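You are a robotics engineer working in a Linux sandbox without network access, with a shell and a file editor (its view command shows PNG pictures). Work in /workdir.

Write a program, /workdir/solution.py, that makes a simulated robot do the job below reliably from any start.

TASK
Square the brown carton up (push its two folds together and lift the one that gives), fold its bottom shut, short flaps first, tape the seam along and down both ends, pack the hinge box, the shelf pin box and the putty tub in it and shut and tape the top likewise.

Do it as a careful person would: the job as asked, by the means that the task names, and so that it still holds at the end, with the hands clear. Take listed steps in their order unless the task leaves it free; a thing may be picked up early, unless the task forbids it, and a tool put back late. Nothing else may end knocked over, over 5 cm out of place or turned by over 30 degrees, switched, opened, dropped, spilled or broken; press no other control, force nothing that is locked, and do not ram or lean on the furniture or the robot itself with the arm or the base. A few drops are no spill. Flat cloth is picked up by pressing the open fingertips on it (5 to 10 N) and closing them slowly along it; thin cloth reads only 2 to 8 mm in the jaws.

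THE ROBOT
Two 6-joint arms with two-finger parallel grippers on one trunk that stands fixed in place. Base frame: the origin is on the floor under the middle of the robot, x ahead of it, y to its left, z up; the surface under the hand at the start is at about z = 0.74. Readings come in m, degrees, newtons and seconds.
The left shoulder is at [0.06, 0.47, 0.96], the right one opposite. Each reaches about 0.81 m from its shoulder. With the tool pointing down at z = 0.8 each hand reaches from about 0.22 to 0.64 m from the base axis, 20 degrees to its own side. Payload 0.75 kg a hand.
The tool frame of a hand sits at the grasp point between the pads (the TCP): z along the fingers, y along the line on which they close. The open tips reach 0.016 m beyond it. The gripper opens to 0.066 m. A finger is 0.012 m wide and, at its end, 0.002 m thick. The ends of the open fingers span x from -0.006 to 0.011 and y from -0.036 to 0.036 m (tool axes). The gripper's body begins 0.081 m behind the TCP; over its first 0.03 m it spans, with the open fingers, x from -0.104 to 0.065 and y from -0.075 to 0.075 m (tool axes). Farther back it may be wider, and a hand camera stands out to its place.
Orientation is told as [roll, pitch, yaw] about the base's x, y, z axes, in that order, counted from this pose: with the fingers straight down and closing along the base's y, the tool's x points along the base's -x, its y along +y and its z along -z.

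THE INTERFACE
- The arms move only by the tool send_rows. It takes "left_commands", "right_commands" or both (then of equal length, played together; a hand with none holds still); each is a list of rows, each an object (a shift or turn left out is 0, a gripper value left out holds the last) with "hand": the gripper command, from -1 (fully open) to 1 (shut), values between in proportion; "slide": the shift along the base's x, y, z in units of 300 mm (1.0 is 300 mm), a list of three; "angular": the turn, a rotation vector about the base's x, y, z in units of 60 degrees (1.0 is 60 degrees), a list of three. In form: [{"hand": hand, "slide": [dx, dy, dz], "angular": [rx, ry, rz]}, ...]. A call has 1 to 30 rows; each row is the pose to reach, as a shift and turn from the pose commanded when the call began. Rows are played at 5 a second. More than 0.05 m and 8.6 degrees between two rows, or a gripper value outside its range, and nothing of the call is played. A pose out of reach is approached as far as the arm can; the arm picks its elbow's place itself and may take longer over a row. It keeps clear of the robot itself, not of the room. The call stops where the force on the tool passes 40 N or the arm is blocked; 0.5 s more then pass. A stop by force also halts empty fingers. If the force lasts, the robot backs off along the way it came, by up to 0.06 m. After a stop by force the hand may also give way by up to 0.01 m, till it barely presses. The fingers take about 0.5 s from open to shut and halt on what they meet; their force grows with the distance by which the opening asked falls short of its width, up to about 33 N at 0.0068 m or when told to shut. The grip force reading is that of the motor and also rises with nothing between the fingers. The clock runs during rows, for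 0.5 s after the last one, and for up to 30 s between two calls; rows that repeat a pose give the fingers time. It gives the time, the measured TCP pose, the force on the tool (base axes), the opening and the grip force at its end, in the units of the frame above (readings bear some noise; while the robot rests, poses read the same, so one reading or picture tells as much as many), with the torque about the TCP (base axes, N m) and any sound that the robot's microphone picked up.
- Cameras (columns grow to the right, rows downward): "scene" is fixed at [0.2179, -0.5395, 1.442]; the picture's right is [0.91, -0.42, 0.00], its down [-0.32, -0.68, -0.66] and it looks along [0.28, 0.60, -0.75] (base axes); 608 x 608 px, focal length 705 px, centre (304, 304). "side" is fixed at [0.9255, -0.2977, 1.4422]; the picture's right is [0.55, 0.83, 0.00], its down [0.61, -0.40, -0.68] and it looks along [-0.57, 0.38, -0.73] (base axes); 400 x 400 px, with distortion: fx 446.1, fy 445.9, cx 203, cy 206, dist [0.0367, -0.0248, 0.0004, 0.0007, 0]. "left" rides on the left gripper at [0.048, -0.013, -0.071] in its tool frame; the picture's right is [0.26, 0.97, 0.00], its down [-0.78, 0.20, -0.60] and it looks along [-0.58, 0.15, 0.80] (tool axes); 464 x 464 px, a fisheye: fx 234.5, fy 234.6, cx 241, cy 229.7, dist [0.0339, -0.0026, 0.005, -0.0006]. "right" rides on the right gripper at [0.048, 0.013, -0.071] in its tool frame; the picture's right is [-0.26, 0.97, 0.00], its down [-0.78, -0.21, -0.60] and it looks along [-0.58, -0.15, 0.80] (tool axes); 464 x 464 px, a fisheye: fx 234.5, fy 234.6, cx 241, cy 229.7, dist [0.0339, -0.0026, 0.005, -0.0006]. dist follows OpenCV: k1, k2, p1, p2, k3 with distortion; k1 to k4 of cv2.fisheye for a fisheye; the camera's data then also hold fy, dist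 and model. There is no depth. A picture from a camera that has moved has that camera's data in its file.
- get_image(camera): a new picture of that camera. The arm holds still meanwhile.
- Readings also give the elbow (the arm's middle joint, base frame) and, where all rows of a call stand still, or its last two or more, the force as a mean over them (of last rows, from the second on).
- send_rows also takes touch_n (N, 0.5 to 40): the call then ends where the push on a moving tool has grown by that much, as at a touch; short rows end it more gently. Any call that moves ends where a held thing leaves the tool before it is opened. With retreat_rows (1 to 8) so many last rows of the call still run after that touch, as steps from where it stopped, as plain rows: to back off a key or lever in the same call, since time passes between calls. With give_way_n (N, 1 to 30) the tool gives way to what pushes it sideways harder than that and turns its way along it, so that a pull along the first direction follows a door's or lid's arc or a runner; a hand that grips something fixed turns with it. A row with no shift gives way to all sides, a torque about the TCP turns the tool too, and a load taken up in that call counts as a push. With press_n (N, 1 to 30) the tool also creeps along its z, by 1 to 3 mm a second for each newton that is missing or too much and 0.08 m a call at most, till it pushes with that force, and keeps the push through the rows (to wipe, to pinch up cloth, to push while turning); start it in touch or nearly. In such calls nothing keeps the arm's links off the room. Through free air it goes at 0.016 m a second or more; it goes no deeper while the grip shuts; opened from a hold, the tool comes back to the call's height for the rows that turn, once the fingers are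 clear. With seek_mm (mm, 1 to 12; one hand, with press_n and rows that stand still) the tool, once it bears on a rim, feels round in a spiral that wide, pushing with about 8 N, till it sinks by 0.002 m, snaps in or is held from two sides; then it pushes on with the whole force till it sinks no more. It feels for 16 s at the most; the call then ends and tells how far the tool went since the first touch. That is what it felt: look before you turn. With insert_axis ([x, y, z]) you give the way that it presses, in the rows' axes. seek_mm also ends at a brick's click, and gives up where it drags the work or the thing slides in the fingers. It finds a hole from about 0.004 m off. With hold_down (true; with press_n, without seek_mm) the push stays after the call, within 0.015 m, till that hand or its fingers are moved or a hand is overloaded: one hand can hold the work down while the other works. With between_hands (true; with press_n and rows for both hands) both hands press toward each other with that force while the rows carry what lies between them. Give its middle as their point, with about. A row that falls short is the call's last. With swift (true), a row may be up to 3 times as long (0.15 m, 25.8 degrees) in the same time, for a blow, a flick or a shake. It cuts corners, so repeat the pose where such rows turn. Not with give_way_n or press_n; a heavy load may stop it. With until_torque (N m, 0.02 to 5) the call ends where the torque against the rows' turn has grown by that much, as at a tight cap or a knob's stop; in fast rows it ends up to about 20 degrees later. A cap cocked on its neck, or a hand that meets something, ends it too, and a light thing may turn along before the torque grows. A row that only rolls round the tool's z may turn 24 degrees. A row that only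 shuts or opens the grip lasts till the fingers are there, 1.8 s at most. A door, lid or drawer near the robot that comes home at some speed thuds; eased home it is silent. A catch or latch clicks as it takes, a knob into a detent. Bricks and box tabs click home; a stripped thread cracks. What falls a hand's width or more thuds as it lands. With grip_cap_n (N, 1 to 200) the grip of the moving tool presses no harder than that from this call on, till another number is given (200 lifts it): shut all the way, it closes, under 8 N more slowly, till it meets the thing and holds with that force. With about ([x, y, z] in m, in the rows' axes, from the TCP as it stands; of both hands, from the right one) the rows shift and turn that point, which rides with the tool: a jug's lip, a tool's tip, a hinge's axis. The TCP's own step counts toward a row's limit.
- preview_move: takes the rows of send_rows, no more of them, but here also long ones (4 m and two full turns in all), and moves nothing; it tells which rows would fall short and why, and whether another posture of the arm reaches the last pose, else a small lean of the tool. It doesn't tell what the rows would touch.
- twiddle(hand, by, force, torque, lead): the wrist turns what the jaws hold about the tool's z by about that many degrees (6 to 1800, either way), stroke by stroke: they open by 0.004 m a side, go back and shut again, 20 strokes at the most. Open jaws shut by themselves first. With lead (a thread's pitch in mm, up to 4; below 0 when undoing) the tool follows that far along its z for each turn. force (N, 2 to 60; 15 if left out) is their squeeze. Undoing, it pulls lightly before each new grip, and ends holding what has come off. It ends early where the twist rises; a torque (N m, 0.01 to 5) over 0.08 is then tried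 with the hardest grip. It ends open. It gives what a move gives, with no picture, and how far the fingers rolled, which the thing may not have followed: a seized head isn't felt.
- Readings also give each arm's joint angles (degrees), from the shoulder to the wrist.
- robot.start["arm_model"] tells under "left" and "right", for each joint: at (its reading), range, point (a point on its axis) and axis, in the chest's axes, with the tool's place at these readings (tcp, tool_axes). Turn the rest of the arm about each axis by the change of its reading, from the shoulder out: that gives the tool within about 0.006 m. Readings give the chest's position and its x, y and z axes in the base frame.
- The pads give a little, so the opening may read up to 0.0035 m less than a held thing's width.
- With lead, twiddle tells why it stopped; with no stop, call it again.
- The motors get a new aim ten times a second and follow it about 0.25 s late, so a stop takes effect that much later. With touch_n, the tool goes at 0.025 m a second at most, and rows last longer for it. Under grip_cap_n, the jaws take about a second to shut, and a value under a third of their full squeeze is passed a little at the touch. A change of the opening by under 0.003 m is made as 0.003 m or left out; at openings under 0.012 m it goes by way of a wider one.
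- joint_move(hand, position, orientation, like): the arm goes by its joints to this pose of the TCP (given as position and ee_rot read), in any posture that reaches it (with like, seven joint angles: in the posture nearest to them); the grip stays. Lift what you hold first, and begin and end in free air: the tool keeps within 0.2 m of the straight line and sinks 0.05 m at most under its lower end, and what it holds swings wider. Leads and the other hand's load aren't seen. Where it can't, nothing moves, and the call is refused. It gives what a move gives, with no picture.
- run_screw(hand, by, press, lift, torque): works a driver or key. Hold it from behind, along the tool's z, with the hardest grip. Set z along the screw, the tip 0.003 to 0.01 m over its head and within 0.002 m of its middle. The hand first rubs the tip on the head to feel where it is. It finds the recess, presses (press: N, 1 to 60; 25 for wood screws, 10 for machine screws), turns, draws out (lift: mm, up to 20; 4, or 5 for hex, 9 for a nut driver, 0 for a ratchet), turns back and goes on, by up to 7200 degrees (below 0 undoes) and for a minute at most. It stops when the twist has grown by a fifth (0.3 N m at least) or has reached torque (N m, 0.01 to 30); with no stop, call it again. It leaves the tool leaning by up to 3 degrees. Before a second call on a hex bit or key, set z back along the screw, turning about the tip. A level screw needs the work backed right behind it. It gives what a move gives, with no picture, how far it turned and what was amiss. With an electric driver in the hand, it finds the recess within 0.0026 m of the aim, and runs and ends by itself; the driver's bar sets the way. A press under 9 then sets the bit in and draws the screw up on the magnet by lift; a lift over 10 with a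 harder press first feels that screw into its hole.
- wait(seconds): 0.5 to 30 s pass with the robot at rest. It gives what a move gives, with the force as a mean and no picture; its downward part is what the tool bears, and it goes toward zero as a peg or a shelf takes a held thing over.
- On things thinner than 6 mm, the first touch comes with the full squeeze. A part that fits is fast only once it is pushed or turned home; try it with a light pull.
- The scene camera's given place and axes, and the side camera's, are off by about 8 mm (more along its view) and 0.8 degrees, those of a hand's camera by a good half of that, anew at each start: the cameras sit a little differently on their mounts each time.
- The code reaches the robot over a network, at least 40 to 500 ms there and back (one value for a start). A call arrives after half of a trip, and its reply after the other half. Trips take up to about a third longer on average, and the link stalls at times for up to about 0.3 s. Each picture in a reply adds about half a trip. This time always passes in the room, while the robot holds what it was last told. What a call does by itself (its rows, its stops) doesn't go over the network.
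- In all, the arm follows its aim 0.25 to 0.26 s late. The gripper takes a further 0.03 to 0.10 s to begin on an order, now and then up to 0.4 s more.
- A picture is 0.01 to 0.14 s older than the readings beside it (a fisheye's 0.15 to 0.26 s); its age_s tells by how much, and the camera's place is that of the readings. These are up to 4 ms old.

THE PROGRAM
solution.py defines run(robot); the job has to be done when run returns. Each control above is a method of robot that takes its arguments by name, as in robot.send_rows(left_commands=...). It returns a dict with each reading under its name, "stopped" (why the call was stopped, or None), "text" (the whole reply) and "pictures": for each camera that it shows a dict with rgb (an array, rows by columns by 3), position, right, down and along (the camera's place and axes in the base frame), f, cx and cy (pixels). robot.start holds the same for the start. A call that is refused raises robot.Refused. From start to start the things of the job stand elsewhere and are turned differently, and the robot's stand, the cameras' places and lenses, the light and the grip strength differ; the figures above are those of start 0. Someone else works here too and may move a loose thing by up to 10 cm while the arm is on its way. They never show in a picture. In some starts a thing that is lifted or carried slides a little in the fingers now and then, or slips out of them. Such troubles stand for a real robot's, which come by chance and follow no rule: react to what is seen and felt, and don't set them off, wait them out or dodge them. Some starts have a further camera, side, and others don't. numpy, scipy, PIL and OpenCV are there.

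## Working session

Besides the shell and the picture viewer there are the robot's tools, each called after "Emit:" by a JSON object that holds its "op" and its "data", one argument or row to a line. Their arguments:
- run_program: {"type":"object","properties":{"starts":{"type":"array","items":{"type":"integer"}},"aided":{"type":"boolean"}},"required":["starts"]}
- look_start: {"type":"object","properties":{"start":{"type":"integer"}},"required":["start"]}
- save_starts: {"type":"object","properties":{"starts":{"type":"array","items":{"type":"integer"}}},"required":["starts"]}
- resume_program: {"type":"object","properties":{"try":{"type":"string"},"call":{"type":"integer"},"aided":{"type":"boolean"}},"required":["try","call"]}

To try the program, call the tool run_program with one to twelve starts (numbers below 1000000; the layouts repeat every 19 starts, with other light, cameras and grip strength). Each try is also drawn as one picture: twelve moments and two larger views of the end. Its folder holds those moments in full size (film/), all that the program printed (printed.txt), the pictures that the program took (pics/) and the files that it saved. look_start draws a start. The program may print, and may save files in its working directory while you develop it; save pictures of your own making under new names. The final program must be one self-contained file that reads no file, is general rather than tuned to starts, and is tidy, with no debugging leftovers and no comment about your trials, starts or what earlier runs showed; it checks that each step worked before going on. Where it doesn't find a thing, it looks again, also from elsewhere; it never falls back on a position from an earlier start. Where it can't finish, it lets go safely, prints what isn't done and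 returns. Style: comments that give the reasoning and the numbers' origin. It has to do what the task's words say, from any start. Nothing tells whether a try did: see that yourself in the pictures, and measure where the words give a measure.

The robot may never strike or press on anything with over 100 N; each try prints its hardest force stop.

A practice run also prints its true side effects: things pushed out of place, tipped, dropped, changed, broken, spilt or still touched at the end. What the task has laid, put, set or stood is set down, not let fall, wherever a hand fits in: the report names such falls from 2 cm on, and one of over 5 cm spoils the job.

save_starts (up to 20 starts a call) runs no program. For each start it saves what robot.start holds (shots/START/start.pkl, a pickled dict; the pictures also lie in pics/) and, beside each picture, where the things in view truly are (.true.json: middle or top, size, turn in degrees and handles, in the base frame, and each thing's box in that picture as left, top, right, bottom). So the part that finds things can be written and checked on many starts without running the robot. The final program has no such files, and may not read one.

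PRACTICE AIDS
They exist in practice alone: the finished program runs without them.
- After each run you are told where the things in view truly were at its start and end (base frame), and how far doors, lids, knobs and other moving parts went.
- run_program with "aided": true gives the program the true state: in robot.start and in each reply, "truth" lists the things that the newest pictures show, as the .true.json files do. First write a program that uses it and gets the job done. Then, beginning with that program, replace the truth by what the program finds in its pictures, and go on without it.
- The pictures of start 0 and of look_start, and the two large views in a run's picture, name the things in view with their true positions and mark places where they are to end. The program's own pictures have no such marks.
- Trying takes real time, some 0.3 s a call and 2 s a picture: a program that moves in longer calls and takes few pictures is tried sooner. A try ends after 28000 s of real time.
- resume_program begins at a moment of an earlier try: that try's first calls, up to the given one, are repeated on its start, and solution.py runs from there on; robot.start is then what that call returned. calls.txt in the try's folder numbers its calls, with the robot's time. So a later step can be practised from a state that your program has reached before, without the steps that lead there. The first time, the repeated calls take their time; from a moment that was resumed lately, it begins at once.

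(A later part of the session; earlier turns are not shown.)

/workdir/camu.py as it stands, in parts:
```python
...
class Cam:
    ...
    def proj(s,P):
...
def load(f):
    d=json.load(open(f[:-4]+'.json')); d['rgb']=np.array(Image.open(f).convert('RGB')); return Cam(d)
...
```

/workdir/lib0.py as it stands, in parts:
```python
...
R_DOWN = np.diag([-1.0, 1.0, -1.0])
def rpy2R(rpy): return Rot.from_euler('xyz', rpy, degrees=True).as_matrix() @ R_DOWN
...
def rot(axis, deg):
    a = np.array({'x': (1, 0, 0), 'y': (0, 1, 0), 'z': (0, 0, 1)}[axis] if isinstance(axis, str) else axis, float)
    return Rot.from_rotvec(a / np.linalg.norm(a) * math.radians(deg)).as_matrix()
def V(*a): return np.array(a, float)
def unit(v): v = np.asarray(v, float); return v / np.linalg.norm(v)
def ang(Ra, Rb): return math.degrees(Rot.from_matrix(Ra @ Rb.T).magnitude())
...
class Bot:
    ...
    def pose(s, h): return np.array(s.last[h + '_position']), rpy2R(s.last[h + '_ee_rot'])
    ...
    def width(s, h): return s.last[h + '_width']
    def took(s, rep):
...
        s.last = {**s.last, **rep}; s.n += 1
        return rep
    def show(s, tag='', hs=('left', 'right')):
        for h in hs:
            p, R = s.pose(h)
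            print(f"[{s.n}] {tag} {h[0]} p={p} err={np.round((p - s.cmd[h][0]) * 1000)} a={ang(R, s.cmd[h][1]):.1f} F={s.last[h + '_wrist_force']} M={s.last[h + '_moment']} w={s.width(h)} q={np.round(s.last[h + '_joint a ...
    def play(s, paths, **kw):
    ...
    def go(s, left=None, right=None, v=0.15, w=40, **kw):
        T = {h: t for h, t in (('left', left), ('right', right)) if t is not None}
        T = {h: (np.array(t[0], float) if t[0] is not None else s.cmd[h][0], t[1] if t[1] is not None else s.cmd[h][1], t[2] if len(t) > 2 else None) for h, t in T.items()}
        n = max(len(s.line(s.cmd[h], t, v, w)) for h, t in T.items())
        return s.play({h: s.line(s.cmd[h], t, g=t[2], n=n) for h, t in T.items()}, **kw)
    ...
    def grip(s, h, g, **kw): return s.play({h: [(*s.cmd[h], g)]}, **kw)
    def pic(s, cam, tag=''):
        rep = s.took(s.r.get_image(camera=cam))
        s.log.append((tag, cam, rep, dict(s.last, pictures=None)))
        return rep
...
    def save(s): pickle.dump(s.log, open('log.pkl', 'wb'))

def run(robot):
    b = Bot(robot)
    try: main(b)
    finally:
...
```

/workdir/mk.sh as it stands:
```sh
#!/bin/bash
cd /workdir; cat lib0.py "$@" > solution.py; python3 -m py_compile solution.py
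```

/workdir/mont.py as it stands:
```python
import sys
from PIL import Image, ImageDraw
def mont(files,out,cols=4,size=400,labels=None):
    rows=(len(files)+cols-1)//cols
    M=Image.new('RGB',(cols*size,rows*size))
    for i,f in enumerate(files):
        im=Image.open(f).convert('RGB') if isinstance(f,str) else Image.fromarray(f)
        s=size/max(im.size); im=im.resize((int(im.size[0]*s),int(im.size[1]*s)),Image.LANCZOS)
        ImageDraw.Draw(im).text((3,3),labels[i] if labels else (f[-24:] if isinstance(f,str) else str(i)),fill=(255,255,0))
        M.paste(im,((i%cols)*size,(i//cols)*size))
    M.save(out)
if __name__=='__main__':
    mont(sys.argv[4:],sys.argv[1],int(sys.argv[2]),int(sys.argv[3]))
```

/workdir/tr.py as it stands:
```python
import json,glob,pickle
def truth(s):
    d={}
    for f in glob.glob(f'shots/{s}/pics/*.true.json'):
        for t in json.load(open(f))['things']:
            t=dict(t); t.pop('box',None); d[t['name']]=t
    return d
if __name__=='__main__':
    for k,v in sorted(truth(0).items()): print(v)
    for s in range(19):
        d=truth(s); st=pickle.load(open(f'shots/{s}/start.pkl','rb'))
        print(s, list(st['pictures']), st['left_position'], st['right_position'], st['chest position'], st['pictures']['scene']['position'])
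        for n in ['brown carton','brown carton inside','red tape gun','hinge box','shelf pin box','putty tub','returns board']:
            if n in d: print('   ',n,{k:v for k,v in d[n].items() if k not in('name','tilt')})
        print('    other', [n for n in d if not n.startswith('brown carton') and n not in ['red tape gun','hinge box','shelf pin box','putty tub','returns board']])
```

View /workdir/v/a.png

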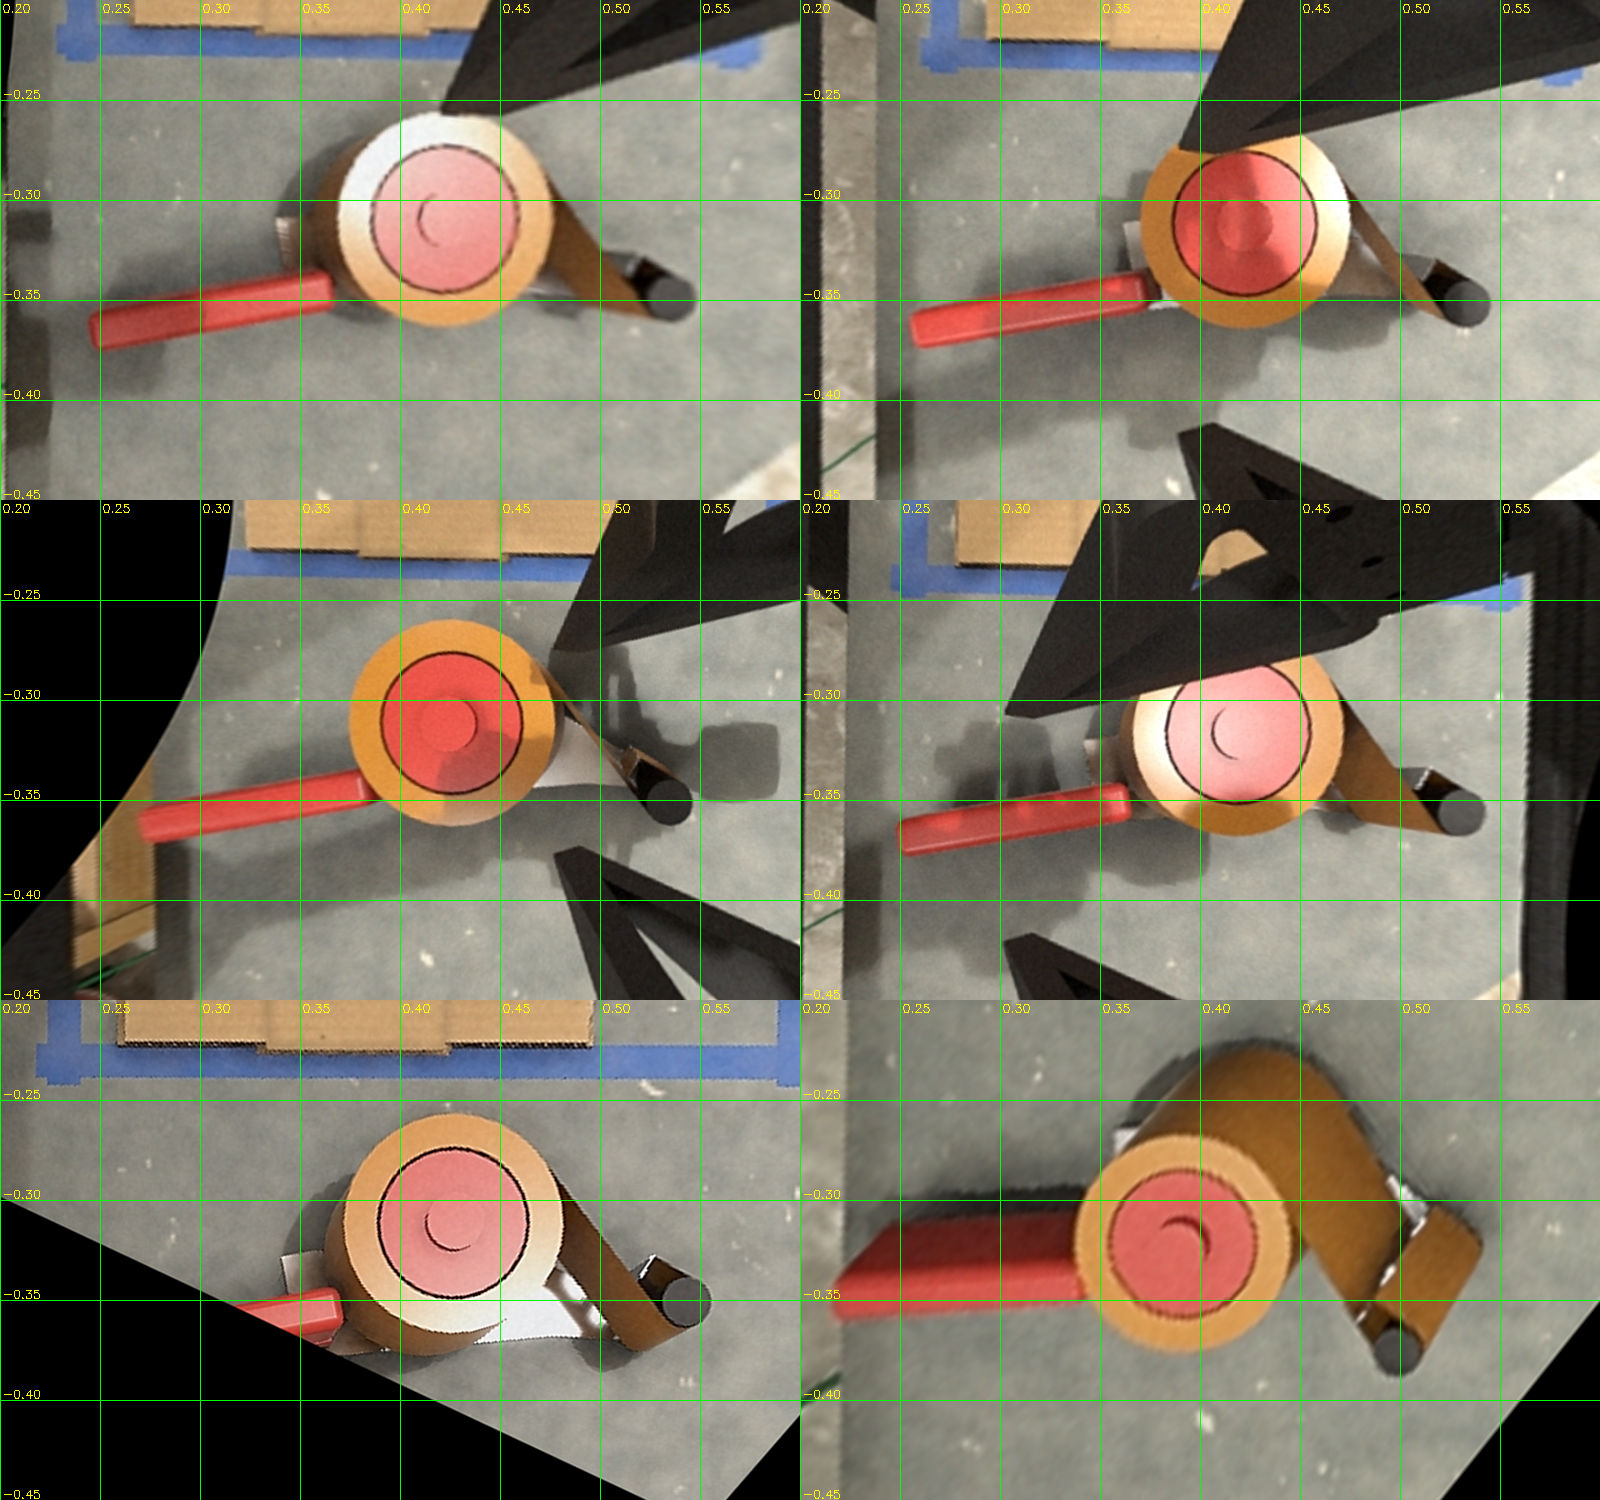

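```bash
cd /workdir; python3 - <<'E'
s=open('lib0.py').read()
a=s.index("    def carton(s"); e=s.index("    def save(s)")
s=s[:a]+'''    def T(s): return {t['name'].replace('brown carton ', ''): t for t in s.last.get('truth') or []}
    def tell(s, tag=''):
        T = s.T(); out = []
        for n, t in sorted(T.items()):
            if 'now' in t: out.append(''.join(w[0] for w in n.split()).upper().rstrip('F') + f"={t['now']:.0f}")
        for n, t in sorted(T.items()):
            if 'now' not in t and n not in ('hinge box', 'shelf pin box', 'putty tub', 'returns board', 'carton leaflet', 'inside'):
                out.append(f"{n} {t.get('centre')} yaw {t.get('yaw')} tilt {t.get('tilt')} {t.get('handles', '')}")
        print(f'[{s.n}] {tag} T', ' '.join(out))
'''+s[e:]
s=s.replace("""print(f"[{s.n}] {tag} {h[0]} t={s.last['time_s']} p={p} err={(p - s.cmd[h][0]) * 1000} rpy={s.last[h + '_ee_rot']} aerr={ang(R, s.cmd[h][1]):.1f} F={s.last[h + '_wrist_force']} M={s.last[h + '_moment']} w={s.width(h)} q={s.last[h + '_joint angles']} stop={s.last['stopped']}")""",
"""print(f"[{s.n}] {tag} {h[0]} p={p} err={np.round((p - s.cmd[h][0]) * 1000)} a={ang(R, s.cmd[h][1]):.1f} F={s.last[h + '_wrist_force']} M={s.last[h + '_moment']} w={s.width(h)} q={np.round(s.last[h + '_joint angles']).astype(int)}")""")
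s=s.replace("        s.last = {**s.last, **rep}; s.n += 1\n","""        for k in rep:
            if k not in s.r.start and 'joints allow' not in k and k != 'taken': print('   KEY', k, ':', rep[k])
        s.last = {**s.last, **rep}; s.n += 1
""")
s=s.replace("    finally: b.save()","    finally:\n        b.save(); print(' ' * 3000)")
open('lib0.py','w').write(s)
E
cat > ex/e2.py <<'E'
def tip(p,R): return V(*p)-R@V(0,0,0.016)
def main(b):
    Rr=rot('x',25)@rot('z',90)@R_DOWN
    Rl=rot('x',-25)@rot('z',-90)@R_DOWN
    b.go(right=(tip((0.37,-0.225,0.80),Rr),Rr,-1),left=(tip((0.38,0.19,0.80),Rl),Rl,-1)); b.show()
    for h,R,y,x in (('right',Rr,-0.225,0.37),('left',Rl,0.19,0.38)):
        for z in (0.77,0.76,0.755,0.75,0.745,0.74,0.735,0.73):
            b.go(**{h:(tip((x,y,z),R),R)}); b.show(f'z{z}',[h])
    b.go(right=(tip((0.37,-0.215,0.738),Rr),Rr),left=(tip((0.38,0.18,0.74),Rl),Rl)); b.show(); b.tell()
    b.pic('scene'); b.pic('side'); b.pic('left'); b.pic('right')
    for y in (0.17,0.16,0.15):
        b.go(left=(tip((0.38,y,0.742),Rl),Rl)); b.show(); b.tell()
    for th in (10,20,30,40,50,60):
        t=math.radians(th)
        b.go(left=(tip((0.38,0.005+0.145*math.cos(t),0.738+0.145*math.sin(t)),Rl),Rl),v=0.05); b.show(th); b.tell()
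        if th in(30,60): b.pic('side')
    b.go(left=(tip((0.38,0.2,0.87),Rl),Rl),v=0.05); b.tell()
    b.took(b.r.wait(seconds=3)); b.tell()
    b.pic('side')
E
./mk.sh ex/e2.py
```

```text
(no output)
```

Emit:
{"op": "run_program", "data": {
  "starts": [0],
  "aided": true
}}

```text
start 0: the program ran to its end; ended at 42 s after 36 calls; force stops 2, the hardest at 45 N; side effects: return carton left is still touched; picture: runs/003_start0/film.png
truly, at the start (base frame, m): brown carton middle [0.38, -0.095, 0.742], turned 90.0 degrees; hinge box middle [0.45, 0.378, 0.77], turned -94.0 degrees; brown carton inside top [0.425, -0.095, 0.818], turned 90.0 degrees; shelf pin box middle [0.36, 0.38, 0.767], turned -86.0 degrees; putty tub middle [0.275, 0.381, 0.772], turned -91.0 degrees; brown carton front top flap middle [0.291, -0.095, 0.742], turned to 0.0 degrees (shut 90.0, open 0.0); brown carton back top flap middle [0.291, 0.055, 0.751], turned to 0.0 degrees (shut 90.0, open 0.0); brown carton left top flap middle [0.295, -0.13, 0.748], turned to 0.0 degrees (shut 90.0, open 0.0); brown carton back wall middle [0.38, 0.055, 0.751], turned to 178.0 degrees (shut 90.0, open 0.0); brown carton left wall middle [0.38, -0.13, 0.748], turned to 2.0 degrees (shut 90.0, open 0.0); returns board middle [0.365, 0.379, 0.746], turned -91.0 degrees; brown carton right top flap middle [0.295, 0.09, 0.744], turned to -0.0 degrees (shut 90.0, open 0.0); brown carton left bottom flap middle [0.465, -0.13, 0.748], turned to 0.0 degrees (shut 90.0, open 0.0); brown carton front bottom flap middle [0.469, -0.095, 0.742], turned to 0.0 degrees (shut 90.0, open 0.0); brown carton back bottom flap middle [0.469, 0.055, 0.751], turned to 0.0 degrees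 (shut 90.0, open 0.0); red tape gun middle [0.384, -0.331, 0.769], turned 11.0 degrees
truly, at the end (base frame, m): brown carton middle [0.375, -0.103, 0.742], turned 93.0 degrees; hinge box middle [0.45, 0.378, 0.77], turned -94.0 degrees; brown carton inside top [0.42, -0.1, 0.818], turned 93.0 degrees; shelf pin box middle [0.36, 0.38, 0.767], turned -86.0 degrees; putty tub middle [0.275, 0.381, 0.772], turned -91.0 degrees; brown carton left wall middle [0.377, -0.14, 0.762], turned to 12.8 degrees (shut 90.0, open 0.0); brown carton left top flap middle [0.292, -0.144, 0.762], turned to -0.0 degrees (shut 90.0, open 0.0); brown carton left bottom flap middle [0.462, -0.135, 0.762], turned to -0.0 degrees (shut 90.0, open 0.0); red tape gun middle [0.383, -0.349, 0.769], turned 3.0 degrees; brown carton front top flap middle [0.286, -0.107, 0.742], turned to 0.0 degrees (shut 90.0, open 0.0); brown carton front bottom flap middle [0.464, -0.098, 0.742], turned to 0.0 degrees (shut 90.0, open 0.0); brown carton right wall middle [0.365, 0.081, 0.758], turned to 12.8 degrees (shut 90.0, open 0.0); brown carton right bottom flap middle [0.45, 0.085, 0.758], turned to -0.1 degrees (shut 90.0, open 0.0); brown carton back wall middle [0.367, 0.043, 0.779], turned to 167.2 degrees (shut 90.0, open 0.0); brown carton back bottom flap middle [0.456, 0.048, 0.779], turned to 0.0 degrees (shut 90.0, open 0.0); brown carton right top flap middle [0.28, 0.076, 0.758], turned to -0.1 degrees (shut 90.0, open 0.0)
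truly, parts that move: brown carton front top flap turns from 90 (shut) to 0 (open) degrees: 0 at the start, 0 to 0 on the way, 0 at the end; brown carton back top flap turns from 90 (shut) to 0 (open) degrees: 0 at the start, 0 to 0 on the way, 0 at the end; brown carton left top flap turns from 90 (shut) to 0 (open) degrees: 0 at the start, 0 to 0 on the way, -0 at the end; brown carton back wall turns from 90 (shut) to 0 (open) degrees: 178 at the start, 129.1 to 178 on the way, 167.2 at the end; brown carton left wall turns from 90 (shut) to 0 (open) degrees: 2 at the start, 2 to 51 on the way, 12.8 at the end; brown carton right top flap turns from 90 (shut) to 0 (open) degrees: -0 at the start, -0.1 to -0 on the way, -0.1 at the end; brown carton left bottom flap turns from 90 (shut) to 0 (open) degrees: 0 at the start, 0 to 0 on the way, -0 at the end; brown carton front bottom flap turns from 90 (shut) to 0 (open) degrees: 0 at the start, 0 to 0 on the way, 0 at the end
```

```bash
cd /workdir; cat > last.sh <<'E'
#!/bin/bash
# usage: last.sh cols size  -> prints the newest run's text and makes v/a.png of its pictures
cd /workdir; D=$(ls -d runs/* | tail -1); echo $D; grep -v '^ *$' $D/printed.txt | cut -c1-${3:-230}
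F=$(ls $D/pics/*.png | grep -v '/000_'); [ -n "$F" ] && python3 mont.py v/a.png ${1:-4} ${2:-400} $F
E
chmod +x last.sh; ./last.sh
```

```text
runs/003_start0
[1]  l p=[0.3752 0.1992 0.8158] err=[-5.  2.  1.] a=1.4 F=[-4.4, 1.9, 1.2] M=[0.02, -0.06, -0.03] w=0.066 q=[ 30  22   0 115  38  37 -90]
[1]  r p=[ 0.3693 -0.2329  0.8215] err=[-1. -1.  7.] a=1.4 F=[0.0, -0.2, 2.4] M=[-0.01, 0.09, 0.09] w=0.066 q=[ 26  18   0 120  40  38 -96]
[2] z0.77 r p=[ 0.3673 -0.2333  0.7928] err=[-3. -2.  8.] a=1.5 F=[-0.2, -0.4, 2.7] M=[-0.02, 0.13, 0.13] w=0.066 q=[  26   22    0  121   45   34 -102]
[3] z0.76 r p=[ 0.3671 -0.2332  0.7817] err=[-3. -1.  7.] a=1.6 F=[-0.6, -0.2, 2.6] M=[0.02, 0.09, 0.12] w=0.066 q=[  26   24    0  121   47   33 -104]
[4] z0.755 r p=[ 0.3671 -0.2335  0.7769] err=[-3. -2.  7.] a=1.6 F=[-0.5, -0.4, 3.1] M=[-0.01, 0.15, 0.07] w=0.066 q=[  26   25    0  121   48   33 -105]
[5] z0.75 r p=[ 0.3666 -0.2336  0.7718] err=[-3. -2.  7.] a=1.8 F=[-2.4, -0.5, 2.7] M=[-0.09, -0.01, 0.1] w=0.0659 q=[  26   26    0  121   48   32 -106]
[6] z0.745 r p=[ 0.3657 -0.2302  0.7685] err=[-4.  2.  9.] a=2.3 F=[-2.4, 1.0, 6.3] M=[-0.15, -0.15, 0.19] w=0.066 q=[  26   26    0  121   49   32 -108]
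[7] z0.74 r p=[ 0.3661 -0.2299  0.7649] err=[-4.  2. 10.] a=2.0 F=[-2.0, -0.4, 8.0] M=[-0.23, -0.27, 0.08] w=0.0657 q=[  26   27    0  121   50   31 -109]
[8] z0.735 r p=[ 0.3681 -0.2289  0.7634] err=[-2.  3. 14.] a=2.6 F=[-4.7, -2.0, 16.0] M=[-0.41, -0.74, 0.04] w=0.0656 q=[  26   27    0  121   52   31 -111]
[9] z0.73 r p=[ 0.3707 -0.2266  0.7622] err=[ 1.  5. 18.] a=2.8 F=[-5.8, -2.2, 21.3] M=[-0.59, -0.92, -0.02] w=0.0655 q=[  26   28    0  121   53   30 -112]
[10] z0.77 l p=[0.3782 0.1974 0.7882] err=[-2.  1.  4.] a=1.3 F=[-1.1, -0.1, 1.4] M=[0.01, 0.13, -0.08] w=0.066 q=[ 30  26   0 115  42  34 -95]
[11] z0.76 l p=[0.379  0.1967 0.7786] err=[-1. -0.  4.] a=1.1 F=[0.1, 0.0, 3.0] M=[0.02, 0.08, -0.09] w=0.066 q=[ 30  28   0 115  44  33 -97]
[12] z0.755 l p=[0.3789 0.1969 0.7736] err=[-1.  0.  4.] a=1.1 F=[-0.4, 0.2, 3.1] M=[0.0, 0.12, -0.06] w=0.066 q=[ 30  28   0 115  45  32 -98]
[13] z0.75 l p=[0.3793 0.1967 0.7694] err=[-1. -0.  5.] a=1.0 F=[1.0, -0.4, 2.2] M=[-0.01, 0.13, -0.11] w=0.066 q=[ 30  29   0 115  46  32 -99]
[14] z0.745 l p=[0.3784 0.197  0.7639] err=[-2.  0.  4.] a=1.1 F=[-0.4, 0.2, 2.4] M=[0.02, 0.1, -0.11] w=0.066 q=[  30   30    0  115   47   31 -100]
[15] z0.74 l p=[0.3778 0.1973 0.7593] err=[-2.  1.  5.] a=1.3 F=[-0.7, 2.0, 4.7] M=[-0.01, 0.02, -0.06] w=0.0658 q=[  30   31    0  115   48   31 -101]
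[16] z0.735 l p=[0.3789 0.1975 0.7586] err=[-1.  1.  9.] a=1.3 F=[-7.6, 7.6, 18.2] M=[0.21, -0.31, 0.21] w=0.0643 q=[  30   31    0  115   49   31 -102]
[17] z0.73 l p=[0.3793 0.1974 0.7588] err=[-1.  1. 14.] a=1.5 F=[-12.7, 13.1, 28.2] M=[0.26, -0.46, 0.33] w=0.0635 q=[  30   31    0  115   49   31 -102]
[18]  l p=[0.3789 0.1965 0.7592] err=[-1. 10.  5.] a=2.0 F=[-11.8, 12.8, 19.7] M=[0.23, -0.56, 0.38] w=0.0643 q=[ 30  31   0 115  47  31 -99]
[18]  r p=[ 0.3698 -0.2232  0.7611] err=[-0. -1.  9.] a=1.4 F=[-2.6, -0.1, 5.1] M=[-0.22, -0.27, -0.04] w=0.066 q=[  27   28    0  120   51   30 -108]
[18]  T BB=0 BT=0 BW=178 FB=0 FT=0 LB=0 LT=0 LW=2 RT=-0 brown carton [0.38, -0.095, 0.742] yaw 90.0 tilt 0  red tape gun [0.383, -0.329, 0.772] yaw 9.0 tilt 9 [[0.294, -0.361, 0.775]]
[23]  l p=[0.3801 0.1949 0.7597] err=[ 0. 18.  3.] a=3.8 F=[-18.4, 20.5, 24.9] M=[0.41, -0.58, 0.68] w=0.0635 q=[ 30  31   0 114  46  31 -96]
[23]  r p=[ 0.3696 -0.2229  0.7608] err=[-0. -1.  8.] a=1.4 F=[-1.6, -0.1, 5.5] M=[-0.17, -0.25, -0.04] w=0.066 q=[  27   28    0  120   51   30 -108]
[23]  T BB=0 BT=0 BW=178 FB=0 FT=0 LB=0 LT=0 LW=2 RT=-0 RW=2 brown carton [0.38, -0.095, 0.742] yaw 90.0 tilt 0  red tape gun [0.383, -0.329, 0.772] yaw 9.0 tilt 9 [[0.294, -0.361, 0.775]]
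   KEY stops so far : 1, the hardest at 41 N
   KEY stopped in row 1 (left hand) : the force on the tool passed its limit at 41 N (the readings are from after the stop); the commanded pose is now the measured one
STOP stopped in row 1 (left hand): the force on the tool passed its limit at 41 N (the readings are from after the stop); the commanded pose is now the measured one
[24]  l p=[0.3818 0.1928 0.7604] err=[0. 0. 0.] a=0.0 F=[1.6, -0.4, 3.7] M=[0.08, -0.11, 0.04] w=0.0656 q=[ 31  31   0 114  46  31 -94]
[24]  r p=[ 0.3695 -0.2222  0.761 ] err=[-1. -0.  8.] a=1.6 F=[-0.7, -0.2, 1.0] M=[-0.13, -0.16, 0.02] w=0.0659 q=[  27   28    0  120   51   30 -108]
[24]  T BB=0 BT=0 BW=178 FB=0 FT=0 LB=0 LT=0 LW=2 RT=-0 RW=2 brown carton [0.38, -0.095, 0.742] yaw 90.0 tilt 0  red tape gun [0.383, -0.329, 0.772] yaw 9.0 tilt 8 [[0.294, -0.362, 0.774]]
   KEY stops so far : 2, the hardest at 45 N
   KEY stopped in row 2 (left hand) : the force on the tool passed its limit at 45 N (the readings are from after the stop); the commanded pose is now the measured one
STOP stopped in row 2 (left hand): the force on the tool passed its limit at 45 N (the readings are from after the stop); the commanded pose is now the measured one
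[25]  l p=[0.3902 0.1861 0.7598] err=[0. 0. 0.] a=0.0 F=[0.1, 0.2, 3.3] M=[0.03, -0.24, 0.13] w=0.0656 q=[ 31  32   0 112  46  30 -92]
[25]  r p=[ 0.3698 -0.2218  0.7612] err=[-0. -0.  9.] a=1.9 F=[1.4, -0.3, 1.0] M=[0.0, -0.08, 0.02] w=0.066 q=[  27   28    0  120   51   30 -109]
[25]  T BB=0 BT=0 BW=178 FB=0 FT=0 LB=0 LT=0 LW=2 RT=-0 RW=2 brown carton [0.38, -0.095, 0.742] yaw 90.0 tilt 0  red tape gun [0.384, -0.336, 0.769] yaw 9.0 tilt 0 [[0.294, -0.367, 0.769]]
   KEY stops so far : 2, the hardest at 45 N
[26] 10 l p=[0.3802 0.1692 0.7667] err=[  0.  15. -11.] a=2.7 F=[-0.3, 5.2, -4.5] M=[0.06, -0.08, 0.22] w=0.066 q=[ 34  31   0 111  41  32 -88]
[26] 10 r p=[ 0.3716 -0.2241  0.7614] err=[ 2. -2.  9.] a=1.5 F=[-1.1, -2.1, 4.7] M=[0.01, -0.17, -0.08] w=0.0659 q=[  27   28    0  120   51   30 -109]
[26]  T BB=0 BT=0 BW=178 FB=0 FT=0 LB=0 LT=0 LW=2 RT=-0 RW=2 brown carton [0.382, -0.1, 0.742] yaw 89.0 tilt 0  red tape gun [0.384, -0.336, 0.769] yaw 9.0 tilt 0 [[0.294, -0.367, 0.769]]
   KEY stops so far : 2, the hardest at 45 N
[27] 20 l p=[0.3839 0.1661 0.7897] err=[  4.  18. -12.] a=3.1 F=[-0.4, 7.2, -4.0] M=[0.05, -0.11, 0.19] w=0.066 q=[ 34  28   0 110  36  35 -82]
[27] 20 r p=[ 0.3718 -0.225   0.7613] err=[ 2. -3.  9.] a=1.3 F=[-1.6, -3.2, 5.7] M=[0.02, -0.2, -0.15] w=0.0656 q=[  27   28    0  120   51   30 -109]
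[27]  T BB=0 BT=0 BW=178 FB=0 FT=0 LB=0 LT=0 LW=2 RT=-0 RW=2 brown carton [0.381, -0.101, 0.749] yaw 90.0 tilt 4  red tape gun [0.384, -0.336, 0.769] yaw 9.0 tilt 0 [[0.294, -0.367, 0.769]]
   KEY stops so far : 2, the hardest at 45 N
[28] 30 l p=[0.3878 0.16   0.8112] err=[  8.  23. -14.] a=3.6 F=[-0.1, 9.3, -3.2] M=[0.06, -0.04, 0.24] w=0.066 q=[ 35  26   0 108  33  38 -77]
[28] 30 r p=[ 0.3735 -0.2271  0.7611] err=[ 4. -5.  9.] a=1.0 F=[-1.2, -5.2, 4.8] M=[-0.04, -0.13, -0.15] w=0.0657 q=[  26   28    0  120   51   30 -108]
[28]  T BB=0 BT=0 BW=178 FB=0 FT=0 LB=0 LT=0 LW=2 RT=-0 RW=2 brown carton [0.382, -0.104, 0.756] yaw 90.0 tilt 7  red tape gun [0.384, -0.337, 0.769] yaw 8.0 tilt 0 [[0.294, -0.368, 0.769]]
   KEY stops so far : 2, the hardest at 45 N
[30] 40 l p=[0.3939 0.1513 0.8296] err=[ 14.  28. -16.] a=4.0 F=[-1.2, 11.5, -2.5] M=[0.07, 0.0, 0.13] w=0.066 q=[ 36  25   0 104  30  41 -72]
[30] 40 r p=[ 0.3761 -0.2304  0.761 ] err=[ 6. -9.  8.] a=0.8 F=[-0.8, -6.9, 4.9] M=[-0.01, -0.12, -0.24] w=0.0656 q=[  26   28    0  120   51   30 -108]
[30]  T BB=0 BT=0 BW=178 FB=0 FT=0 LB=0 LT=0 LW=2 RT=-0 RW=2 brown carton [0.382, -0.11, 0.762] yaw 91.0 tilt 11  red tape gun [0.383, -0.34, 0.769] yaw 7.0 tilt 0 [[0.293, -0.369, 0.769]]
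   KEY stops so far : 2, the hardest at 45 N
[31] 50 l p=[0.4    0.1414 0.8454] err=[ 20.  36. -18.] a=4.1 F=[-2.1, 16.9, 0.1] M=[0.1, 0.45, -0.24] w=0.066 q=[ 37  25   0 101  26  44 -68]
[31] 50 r p=[ 0.3795 -0.2356  0.7612] err=[ 10. -14.   9.] a=1.5 F=[0.0, -9.9, 7.2] M=[-0.07, -0.1, -0.31] w=0.0657 q=[  25   28    0  120   51   30 -108]
[31]  T BB=0 BT=0 BW=178 FB=0 FT=0 LB=0 LT=0 LW=2 RT=-0 RW=2 brown carton [0.386, -0.116, 0.767] yaw 91.0 tilt 13  red tape gun [0.383, -0.344, 0.769] yaw 5.0 tilt 0 [[0.292, -0.37, 0.769]]
   KEY stops so far : 2, the hardest at 45 N
[32] 60 l p=[0.4028 0.1153 0.8684] err=[ 23.  31. -10.] a=3.8 F=[0.6, 8.7, -0.4] M=[0.19, 0.09, 0.07] w=0.066 q=[ 39  25   0  96  24  46 -62]
[32] 60 r p=[ 0.3833 -0.2407  0.7616] err=[ 13. -19.   9.] a=1.5 F=[2.9, -9.8, 9.8] M=[-0.02, 0.37, 0.32] w=0.0657 q=[  24   28    0  120   50   30 -108]
[32]  T BB=0 BT=0 BW=146 FB=0 FT=0 LB=0 LT=0 LW=34 RT=-0 RW=34 brown carton [0.39, -0.118, 0.75] yaw 91.0 tilt 4  red tape gun [0.383, -0.349, 0.769] yaw 3.0 tilt 0 [[0.291, -0.371, 0.769]]
   KEY stops so far : 2, the hardest at 45 N
[34]  T BB=0 BW=167 FB=0 FT=0 LB=-0 LT=-0 LW=13 RB=-0 RT=-0 RW=13 brown carton [0.375, -0.103, 0.742] yaw 93.0 tilt 0  red tape gun [0.383, -0.349, 0.769] yaw 3.0 tilt 0 [[0.291, -0.371, 0.769]]
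   KEY left_mean force : [4.11, -2.75, -2.09]
   KEY right_mean force : [-0.14, -1.09, 2.21]
   KEY stops so far : 2, the hardest at 45 N
[35]  T BB=0 BW=167 FB=0 FT=0 LB=-0 LT=-0 LW=13 RB=-0 RT=-0 RW=13 brown carton [0.375, -0.103, 0.742] yaw 93.0 tilt 0  red tape gun [0.383, -0.349, 0.769] yaw 3.0 tilt 0 [[0.291, -0.371, 0.769]]
```

View /workdir/v/a.png

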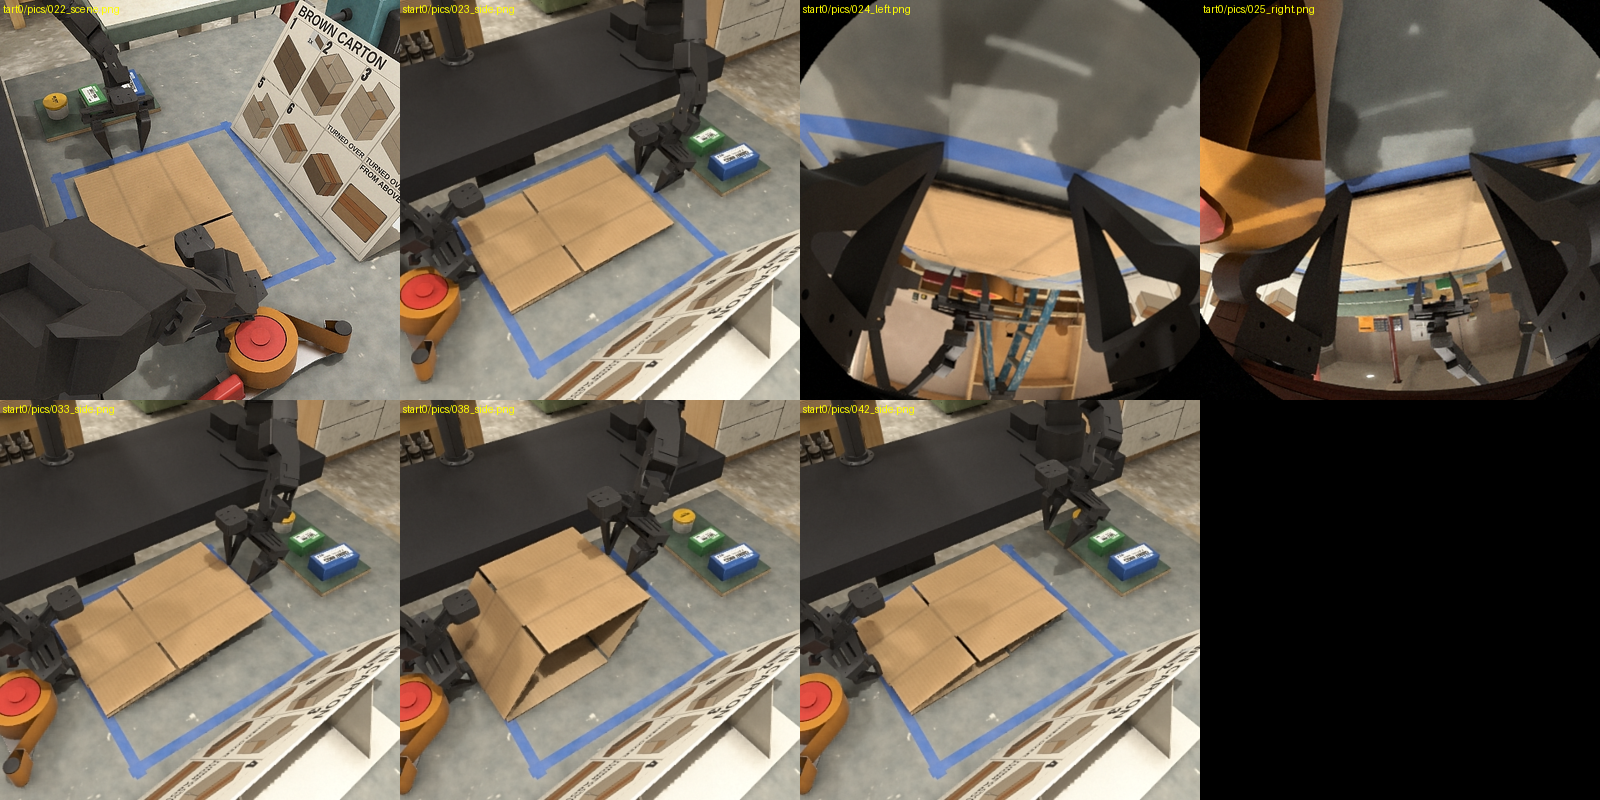

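```bash
cd /workdir
cat > kin.py <<'E'
import numpy as np, math
from scipy.spatial.transform import Rotation as Rot
from lib0 import rot,V,R_DOWN,rpy2R,frame,unit
UP,FORE,HAND,OFF=0.3059,0.300,0.1997,11.31
def ik(h,p,R,flip=False):
    """six joint angles in degrees (without the dummy), wrist, elbow; None if out of reach"""
    s=1 if h=='right' else -1
    M=np.diag([1,s,1.]); p=M@p; R=M@R@M
    w=p-HAND*R[:,2]; d=w-V(0.06,-0.47,0.96)
    q1=math.degrees(math.atan2(d[1],d[0])); r=math.hypot(d[0],d[1]); D=math.hypot(r,d[2])
    if D>UP+FORE-1e-4 or D<0.05: return None
    el=math.degrees(math.atan2(d[2],r))
    a=math.degrees(math.acos((UP*UP+D*D-FORE*FORE)/(2*UP*D))); b=math.degrees(math.acos((FORE*FORE+D*D-UP*UP)/(2*FORE*D)))
    q2=90-(el+a)-OFF; fe=el-b; q4=90-q2-fe
    F=rot('z',q1)@rot('y',-fe)
    z=F.T@R[:,2]
    q6=math.degrees(math.acos(np.clip(z[0],-1,1))); q5=math.degrees(math.atan2(z[1],-z[2]))
    if flip: q6=-q6; q5=q5-180 if q5>0 else q5+180
    G=F@rot('x',q5)@rot('y',q6); y=G.T@R[:,1]
    q7=math.degrees(math.atan2(y[2],y[1]))
    e=w-FORE*F[:,0]
    return np.array([q1,q2,q4,q5,q6,q7]),M@w,M@e,D
LO=np.array([-175,-104,2,-175,-105,-175]);HI=np.array([175,70,178,175,126,175])
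if __name__=='__main__':
    print(ik('right',V(0.4172,-0.3307,0.9236),rpy2R([0.5,34.8,-0.2])),[16.2, 31.4, 77.5, 10.1, 104.5, 16.1])
    print(ik('left',V(0.3783,0.1264,0.85),rpy2R([-1.4,0.3,-89.6])),[46.8, 31.0, 86.1, 0.9, 64.1, -43.2])
    print(ik('left',V(0.3752,0.1992,0.8158),rot('x',-25)@rot('z',-90)@R_DOWN),[30,22,115,38,37,-90])
E
python3 kin.py; python3 - <<'E'
from camu import *
# base plate edge: view from two cameras
ims=[]
for s,n in ((0,'side'),(17,'scene'),(9,'scene'),(15,'scene')):
    c=load(f'shots/{s}/pics/000_{n}.png'); im=c.rgb.copy()
    for x,z,col in ((0.16,0.83,(255,0,0)),(0.16,0.77,(0,255,0)),(0.18,0.74,(0,255,255))):
        P=np.array([[x,y,z] for y in np.linspace(-0.6,0.6,25)]); 
        for u in c.proj(P): cv2.circle(im,tuple(int(round(a)) for a in u),1,col,-1)
    ims.append(cv2.resize(im,(700,700))[:450])
Image.fromarray(np.vstack([np.hstack(ims[:2]),np.hstack(ims[2:])])).save('v/a.png')
E
```

```text
(array([ 16.2308,  31.2863,  77.7012,  10.0947, 104.3656,  16.1615]), array([ 0.5312, -0.3328,  1.0876]), array([ 0.2588, -0.4121,  1.1852]), 0.5070313504419569) [16.2, 31.4, 77.5, 10.1, 104.5, 16.1]
(array([ 46.8376,  30.9009,  86.2574,   0.9168,  64.0154, -43.1689]), array([0.3832, 0.1254, 1.0496]), array([0.2006, 0.3201, 1.1866]), 0.4808754281733229) [46.8, 31.0, 86.1, 0.9, 64.1, -43.2]
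(array([ 30.5992,  21.0824, 116.5106,  38.8045,  35.4845, -90.0915]), array([0.3752, 0.2836, 0.9968]), array([0.2011, 0.3866, 1.2183]), 0.36803620405725773) [30, 22, 115, 38, 37, -90]
```

View /workdir/v/a.png

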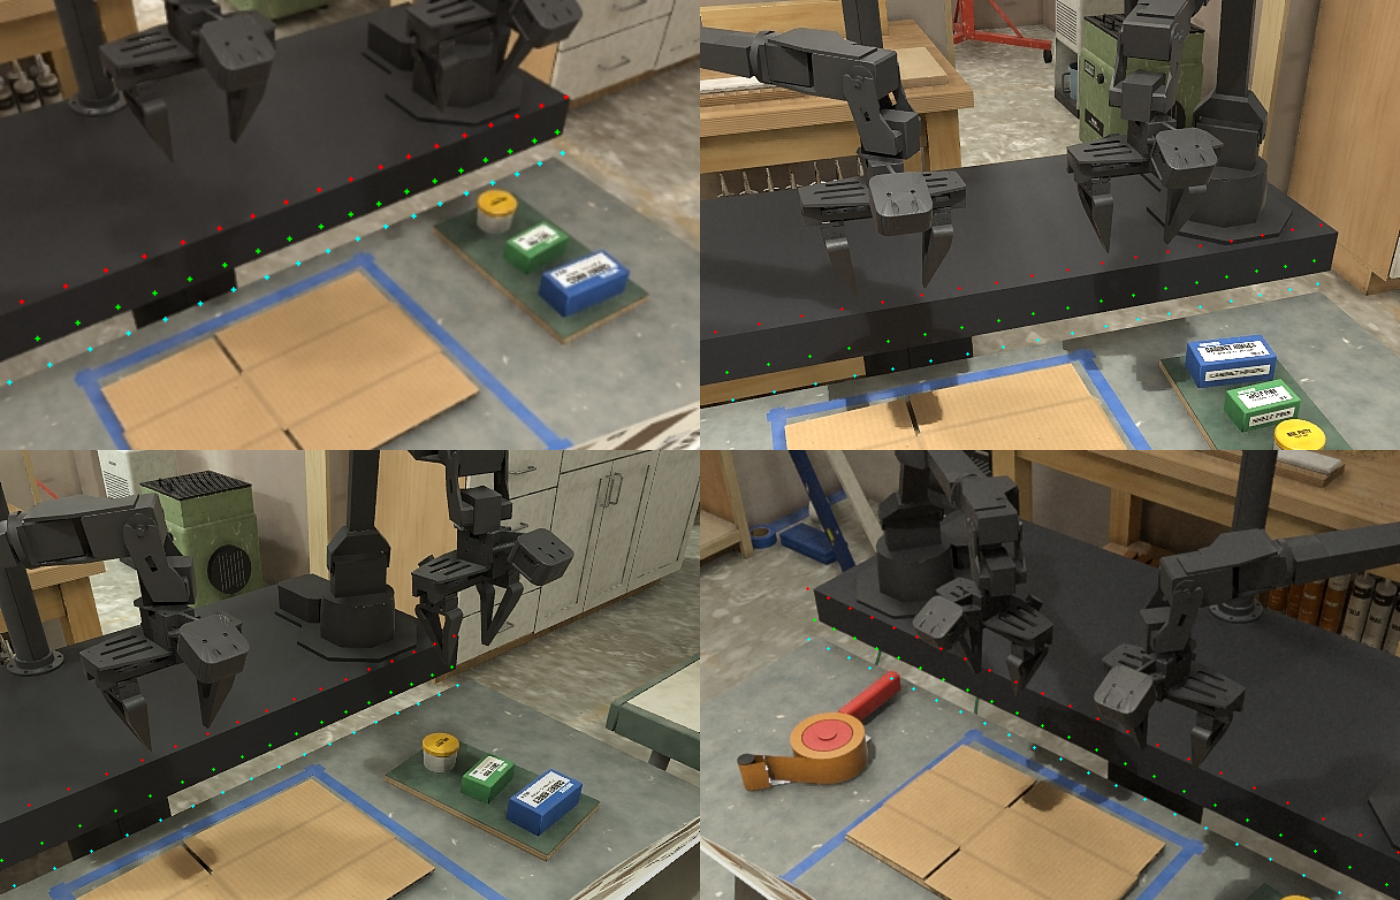

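```bash
cd /workdir
sed -i "s/and k != 'taken':/and k not in ('taken', 'stops so far') and not k.startswith('stopped'):/" lib0.py
cat > ex/g.py <<'E'
def tip(p,R): return V(*p)-R@V(0,0,0.016)
ROLLER=V(0.2346,-0.033,0)
Z=V(0,0,1)
def gunR(m,beta):
    m=unit(m); t=math.radians(beta); X=-math.cos(t)*Z-math.sin(t)*m; Y=-math.cos(t)*m+math.sin(t)*Z
    return np.stack([X,Y,np.cross(X,Y)],1)
AL=15; GP=V(0.025,0,-0.008)
GR=rot('y',-AL)@R_DOWN
def hand(roller,G): return (V(*roller)+G@(GP-ROLLER),G@GR)
def roller_now(b):
    p,R=b.pose('right'); G=R@GR.T; return p+G@(ROLLER-GP)
E
cat > ex/e3.py <<'E'
def main(b):
    G=rot('z',11); R=G@GR; p=V(0.296,-0.366,0.769)+G@GP+V(0.004,0.006,-0.003)
    b.go(right=(p+V(0,0,0.10),R,-1),left=(V(0.38,0.1,0.85),R_DOWN,-1))
    b.go(right=(p,R),v=0.08); b.show('',['right'])
    b.grip('right',1); b.show('',['right']); b.pic('right'); b.tell()
    b.go(right=(p+V(0,0,0.08),R),v=0.08); b.show('up',['right']); b.pic('right'); b.tell()
    b.go(right=(p+V(0,0,0.2),R)); b.show('up',['right']); b.tell()
    b.go(left=(V(0.38,0.1,0.752),R_DOWN),v=0.08); b.show('',['left'])
    m=V(-1,0,0); G=gunR(m,30)
    b.go(right=hand((0.49,-0.13,0.83),G)); b.show('',['right']); b.pic('side'); b.pic('scene'); b.tell(); print(roller_now(b))
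    for z in (0.79,0.77,0.76,0.75,0.74):
        b.go(right=hand((0.49,-0.13,z),G),v=0.05); b.show(z,['right']); print(roller_now(b))
    b.tell(); b.pic('side')
    for x in (0.47,0.44,0.40,0.36):
        b.go(right=hand((x,-0.13,0.74),G),v=0.05); b.show(x,['right']); print(roller_now(b))
    b.tell(); b.pic('side'); b.pic('scene')
    b.go(right=hand((0.34,-0.13,0.80),G),v=0.05); b.show(x,['right']); print(roller_now(b))
    b.pic('side'); b.pic('scene'); b.tell()
E
./mk.sh ex/g.py ex/e3.py
```

```text
(no output)
```

Emit:
{"op": "run_program", "data": {
  "starts": [0],
  "aided": true
}}

```text
start 0: the program ran to its end; ended at 34 s after 26 calls; force stops 0; side effects: return carton back is still touched; carton tape gun is still touched; picture: runs/004_start0/film.png
truly, at the start (base frame, m): brown carton middle [0.38, -0.095, 0.742], turned 90.0 degrees; hinge box middle [0.45, 0.378, 0.77], turned -94.0 degrees; brown carton inside top [0.425, -0.095, 0.818], turned 90.0 degrees; shelf pin box middle [0.36, 0.38, 0.767], turned -86.0 degrees; putty tub middle [0.275, 0.381, 0.772], turned -91.0 degrees; brown carton front top flap middle [0.291, -0.095, 0.742], turned to 0.0 degrees (shut 90.0, open 0.0); brown carton back top flap middle [0.291, 0.055, 0.751], turned to 0.0 degrees (shut 90.0, open 0.0); brown carton left top flap middle [0.295, -0.13, 0.748], turned to 0.0 degrees (shut 90.0, open 0.0); brown carton back wall middle [0.38, 0.055, 0.751], turned to 178.0 degrees (shut 90.0, open 0.0); brown carton left wall middle [0.38, -0.13, 0.748], turned to 2.0 degrees (shut 90.0, open 0.0); returns board middle [0.365, 0.379, 0.746], turned -91.0 degrees; brown carton right top flap middle [0.295, 0.09, 0.744], turned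 to -0.0 degrees (shut 90.0, open 0.0); brown carton left bottom flap middle [0.465, -0.13, 0.748], turned to 0.0 degrees (shut 90.0, open 0.0); brown carton front bottom flap middle [0.469, -0.095, 0.742], turned to 0.0 degrees (shut 90.0, open 0.0); brown carton back bottom flap middle [0.469, 0.055, 0.751], turned to 0.0 degrees (shut 90.0, open 0.0); red tape gun middle [0.384, -0.331, 0.769], turned 11.0 degrees
truly, at the end (base frame, m): brown carton middle [0.38, -0.097, 0.746], turned 90.0 degrees; hinge box middle [0.45, 0.378, 0.77], turned -94.0 degrees; brown carton inside top [0.425, -0.095, 0.822], turned 90.0 degrees; shelf pin box middle [0.36, 0.38, 0.767], turned -86.0 degrees; putty tub middle [0.275, 0.381, 0.772], turned -91.0 degrees; brown carton back wall middle [0.381, 0.053, 0.749], turned to 178.0 degrees (shut 90.0, open 0.0); brown carton right top flap middle [0.296, 0.088, 0.742], turned to 0.0 degrees (shut 90.0, open 0.0); red tape gun middle [0.302, -0.077, 0.95], turned 64.0 degrees; brown carton back bottom flap middle [0.47, 0.053, 0.749], turned to 0.4 degrees (shut 90.0, open 0.0); brown carton back top flap middle [0.292, 0.054, 0.749], turned to 0.0 degrees (shut 90.0, open 0.0); brown carton front bottom flap middle [0.469, -0.098, 0.746], turned to -0.0 degrees (shut 90.0, open 0.0); brown carton front top flap middle [0.292, -0.097, 0.746], turned to -0.0 degrees (shut 90.0, open 0.0); brown carton left wall middle [0.38, -0.132, 0.753], turned to 2.0 degrees (shut 90.0, open 0.0); brown carton left top flap middle [0.295, -0.131, 0.753], turned to 0.0 degrees (shut 90.0, open 0.0); brown carton left bottom flap middle [0.465, -0.132, 0.753], turned to 0.0 degrees (shut 90.0, open 0.0); returns board middle [0.365, 0.379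, 0.746], turned -91.0 degrees
truly, parts that move: brown carton front top flap turns from 90 (shut) to 0 (open) degrees: 0 at the start, 0 to 0 on the way, -0 at the end; brown carton back top flap turns from 90 (shut) to 0 (open) degrees: 0 at the start, 0 to 0 on the way, 0 at the end; brown carton left top flap turns from 90 (shut) to 0 (open) degrees: 0 at the start, 0 to 0 on the way, 0 at the end; brown carton back wall turns from 90 (shut) to 0 (open) degrees: 178 at the start, 178 to 178 on the way, 178 at the end; brown carton left wall turns from 90 (shut) to 0 (open) degrees: 2 at the start, 2 to 2 on the way, 2 at the end; brown carton right top flap turns from 90 (shut) to 0 (open) degrees: -0 at the start, -0 to -0 on the way, 0 at the end; brown carton left bottom flap turns from 90 (shut) to 0 (open) degrees: 0 at the start, 0 to 0 on the way, 0 at the end; brown carton front bottom flap turns from 90 (shut) to 0 (open) degrees: 0 at the start, 0 to 0 on the way, -0 at the end
```

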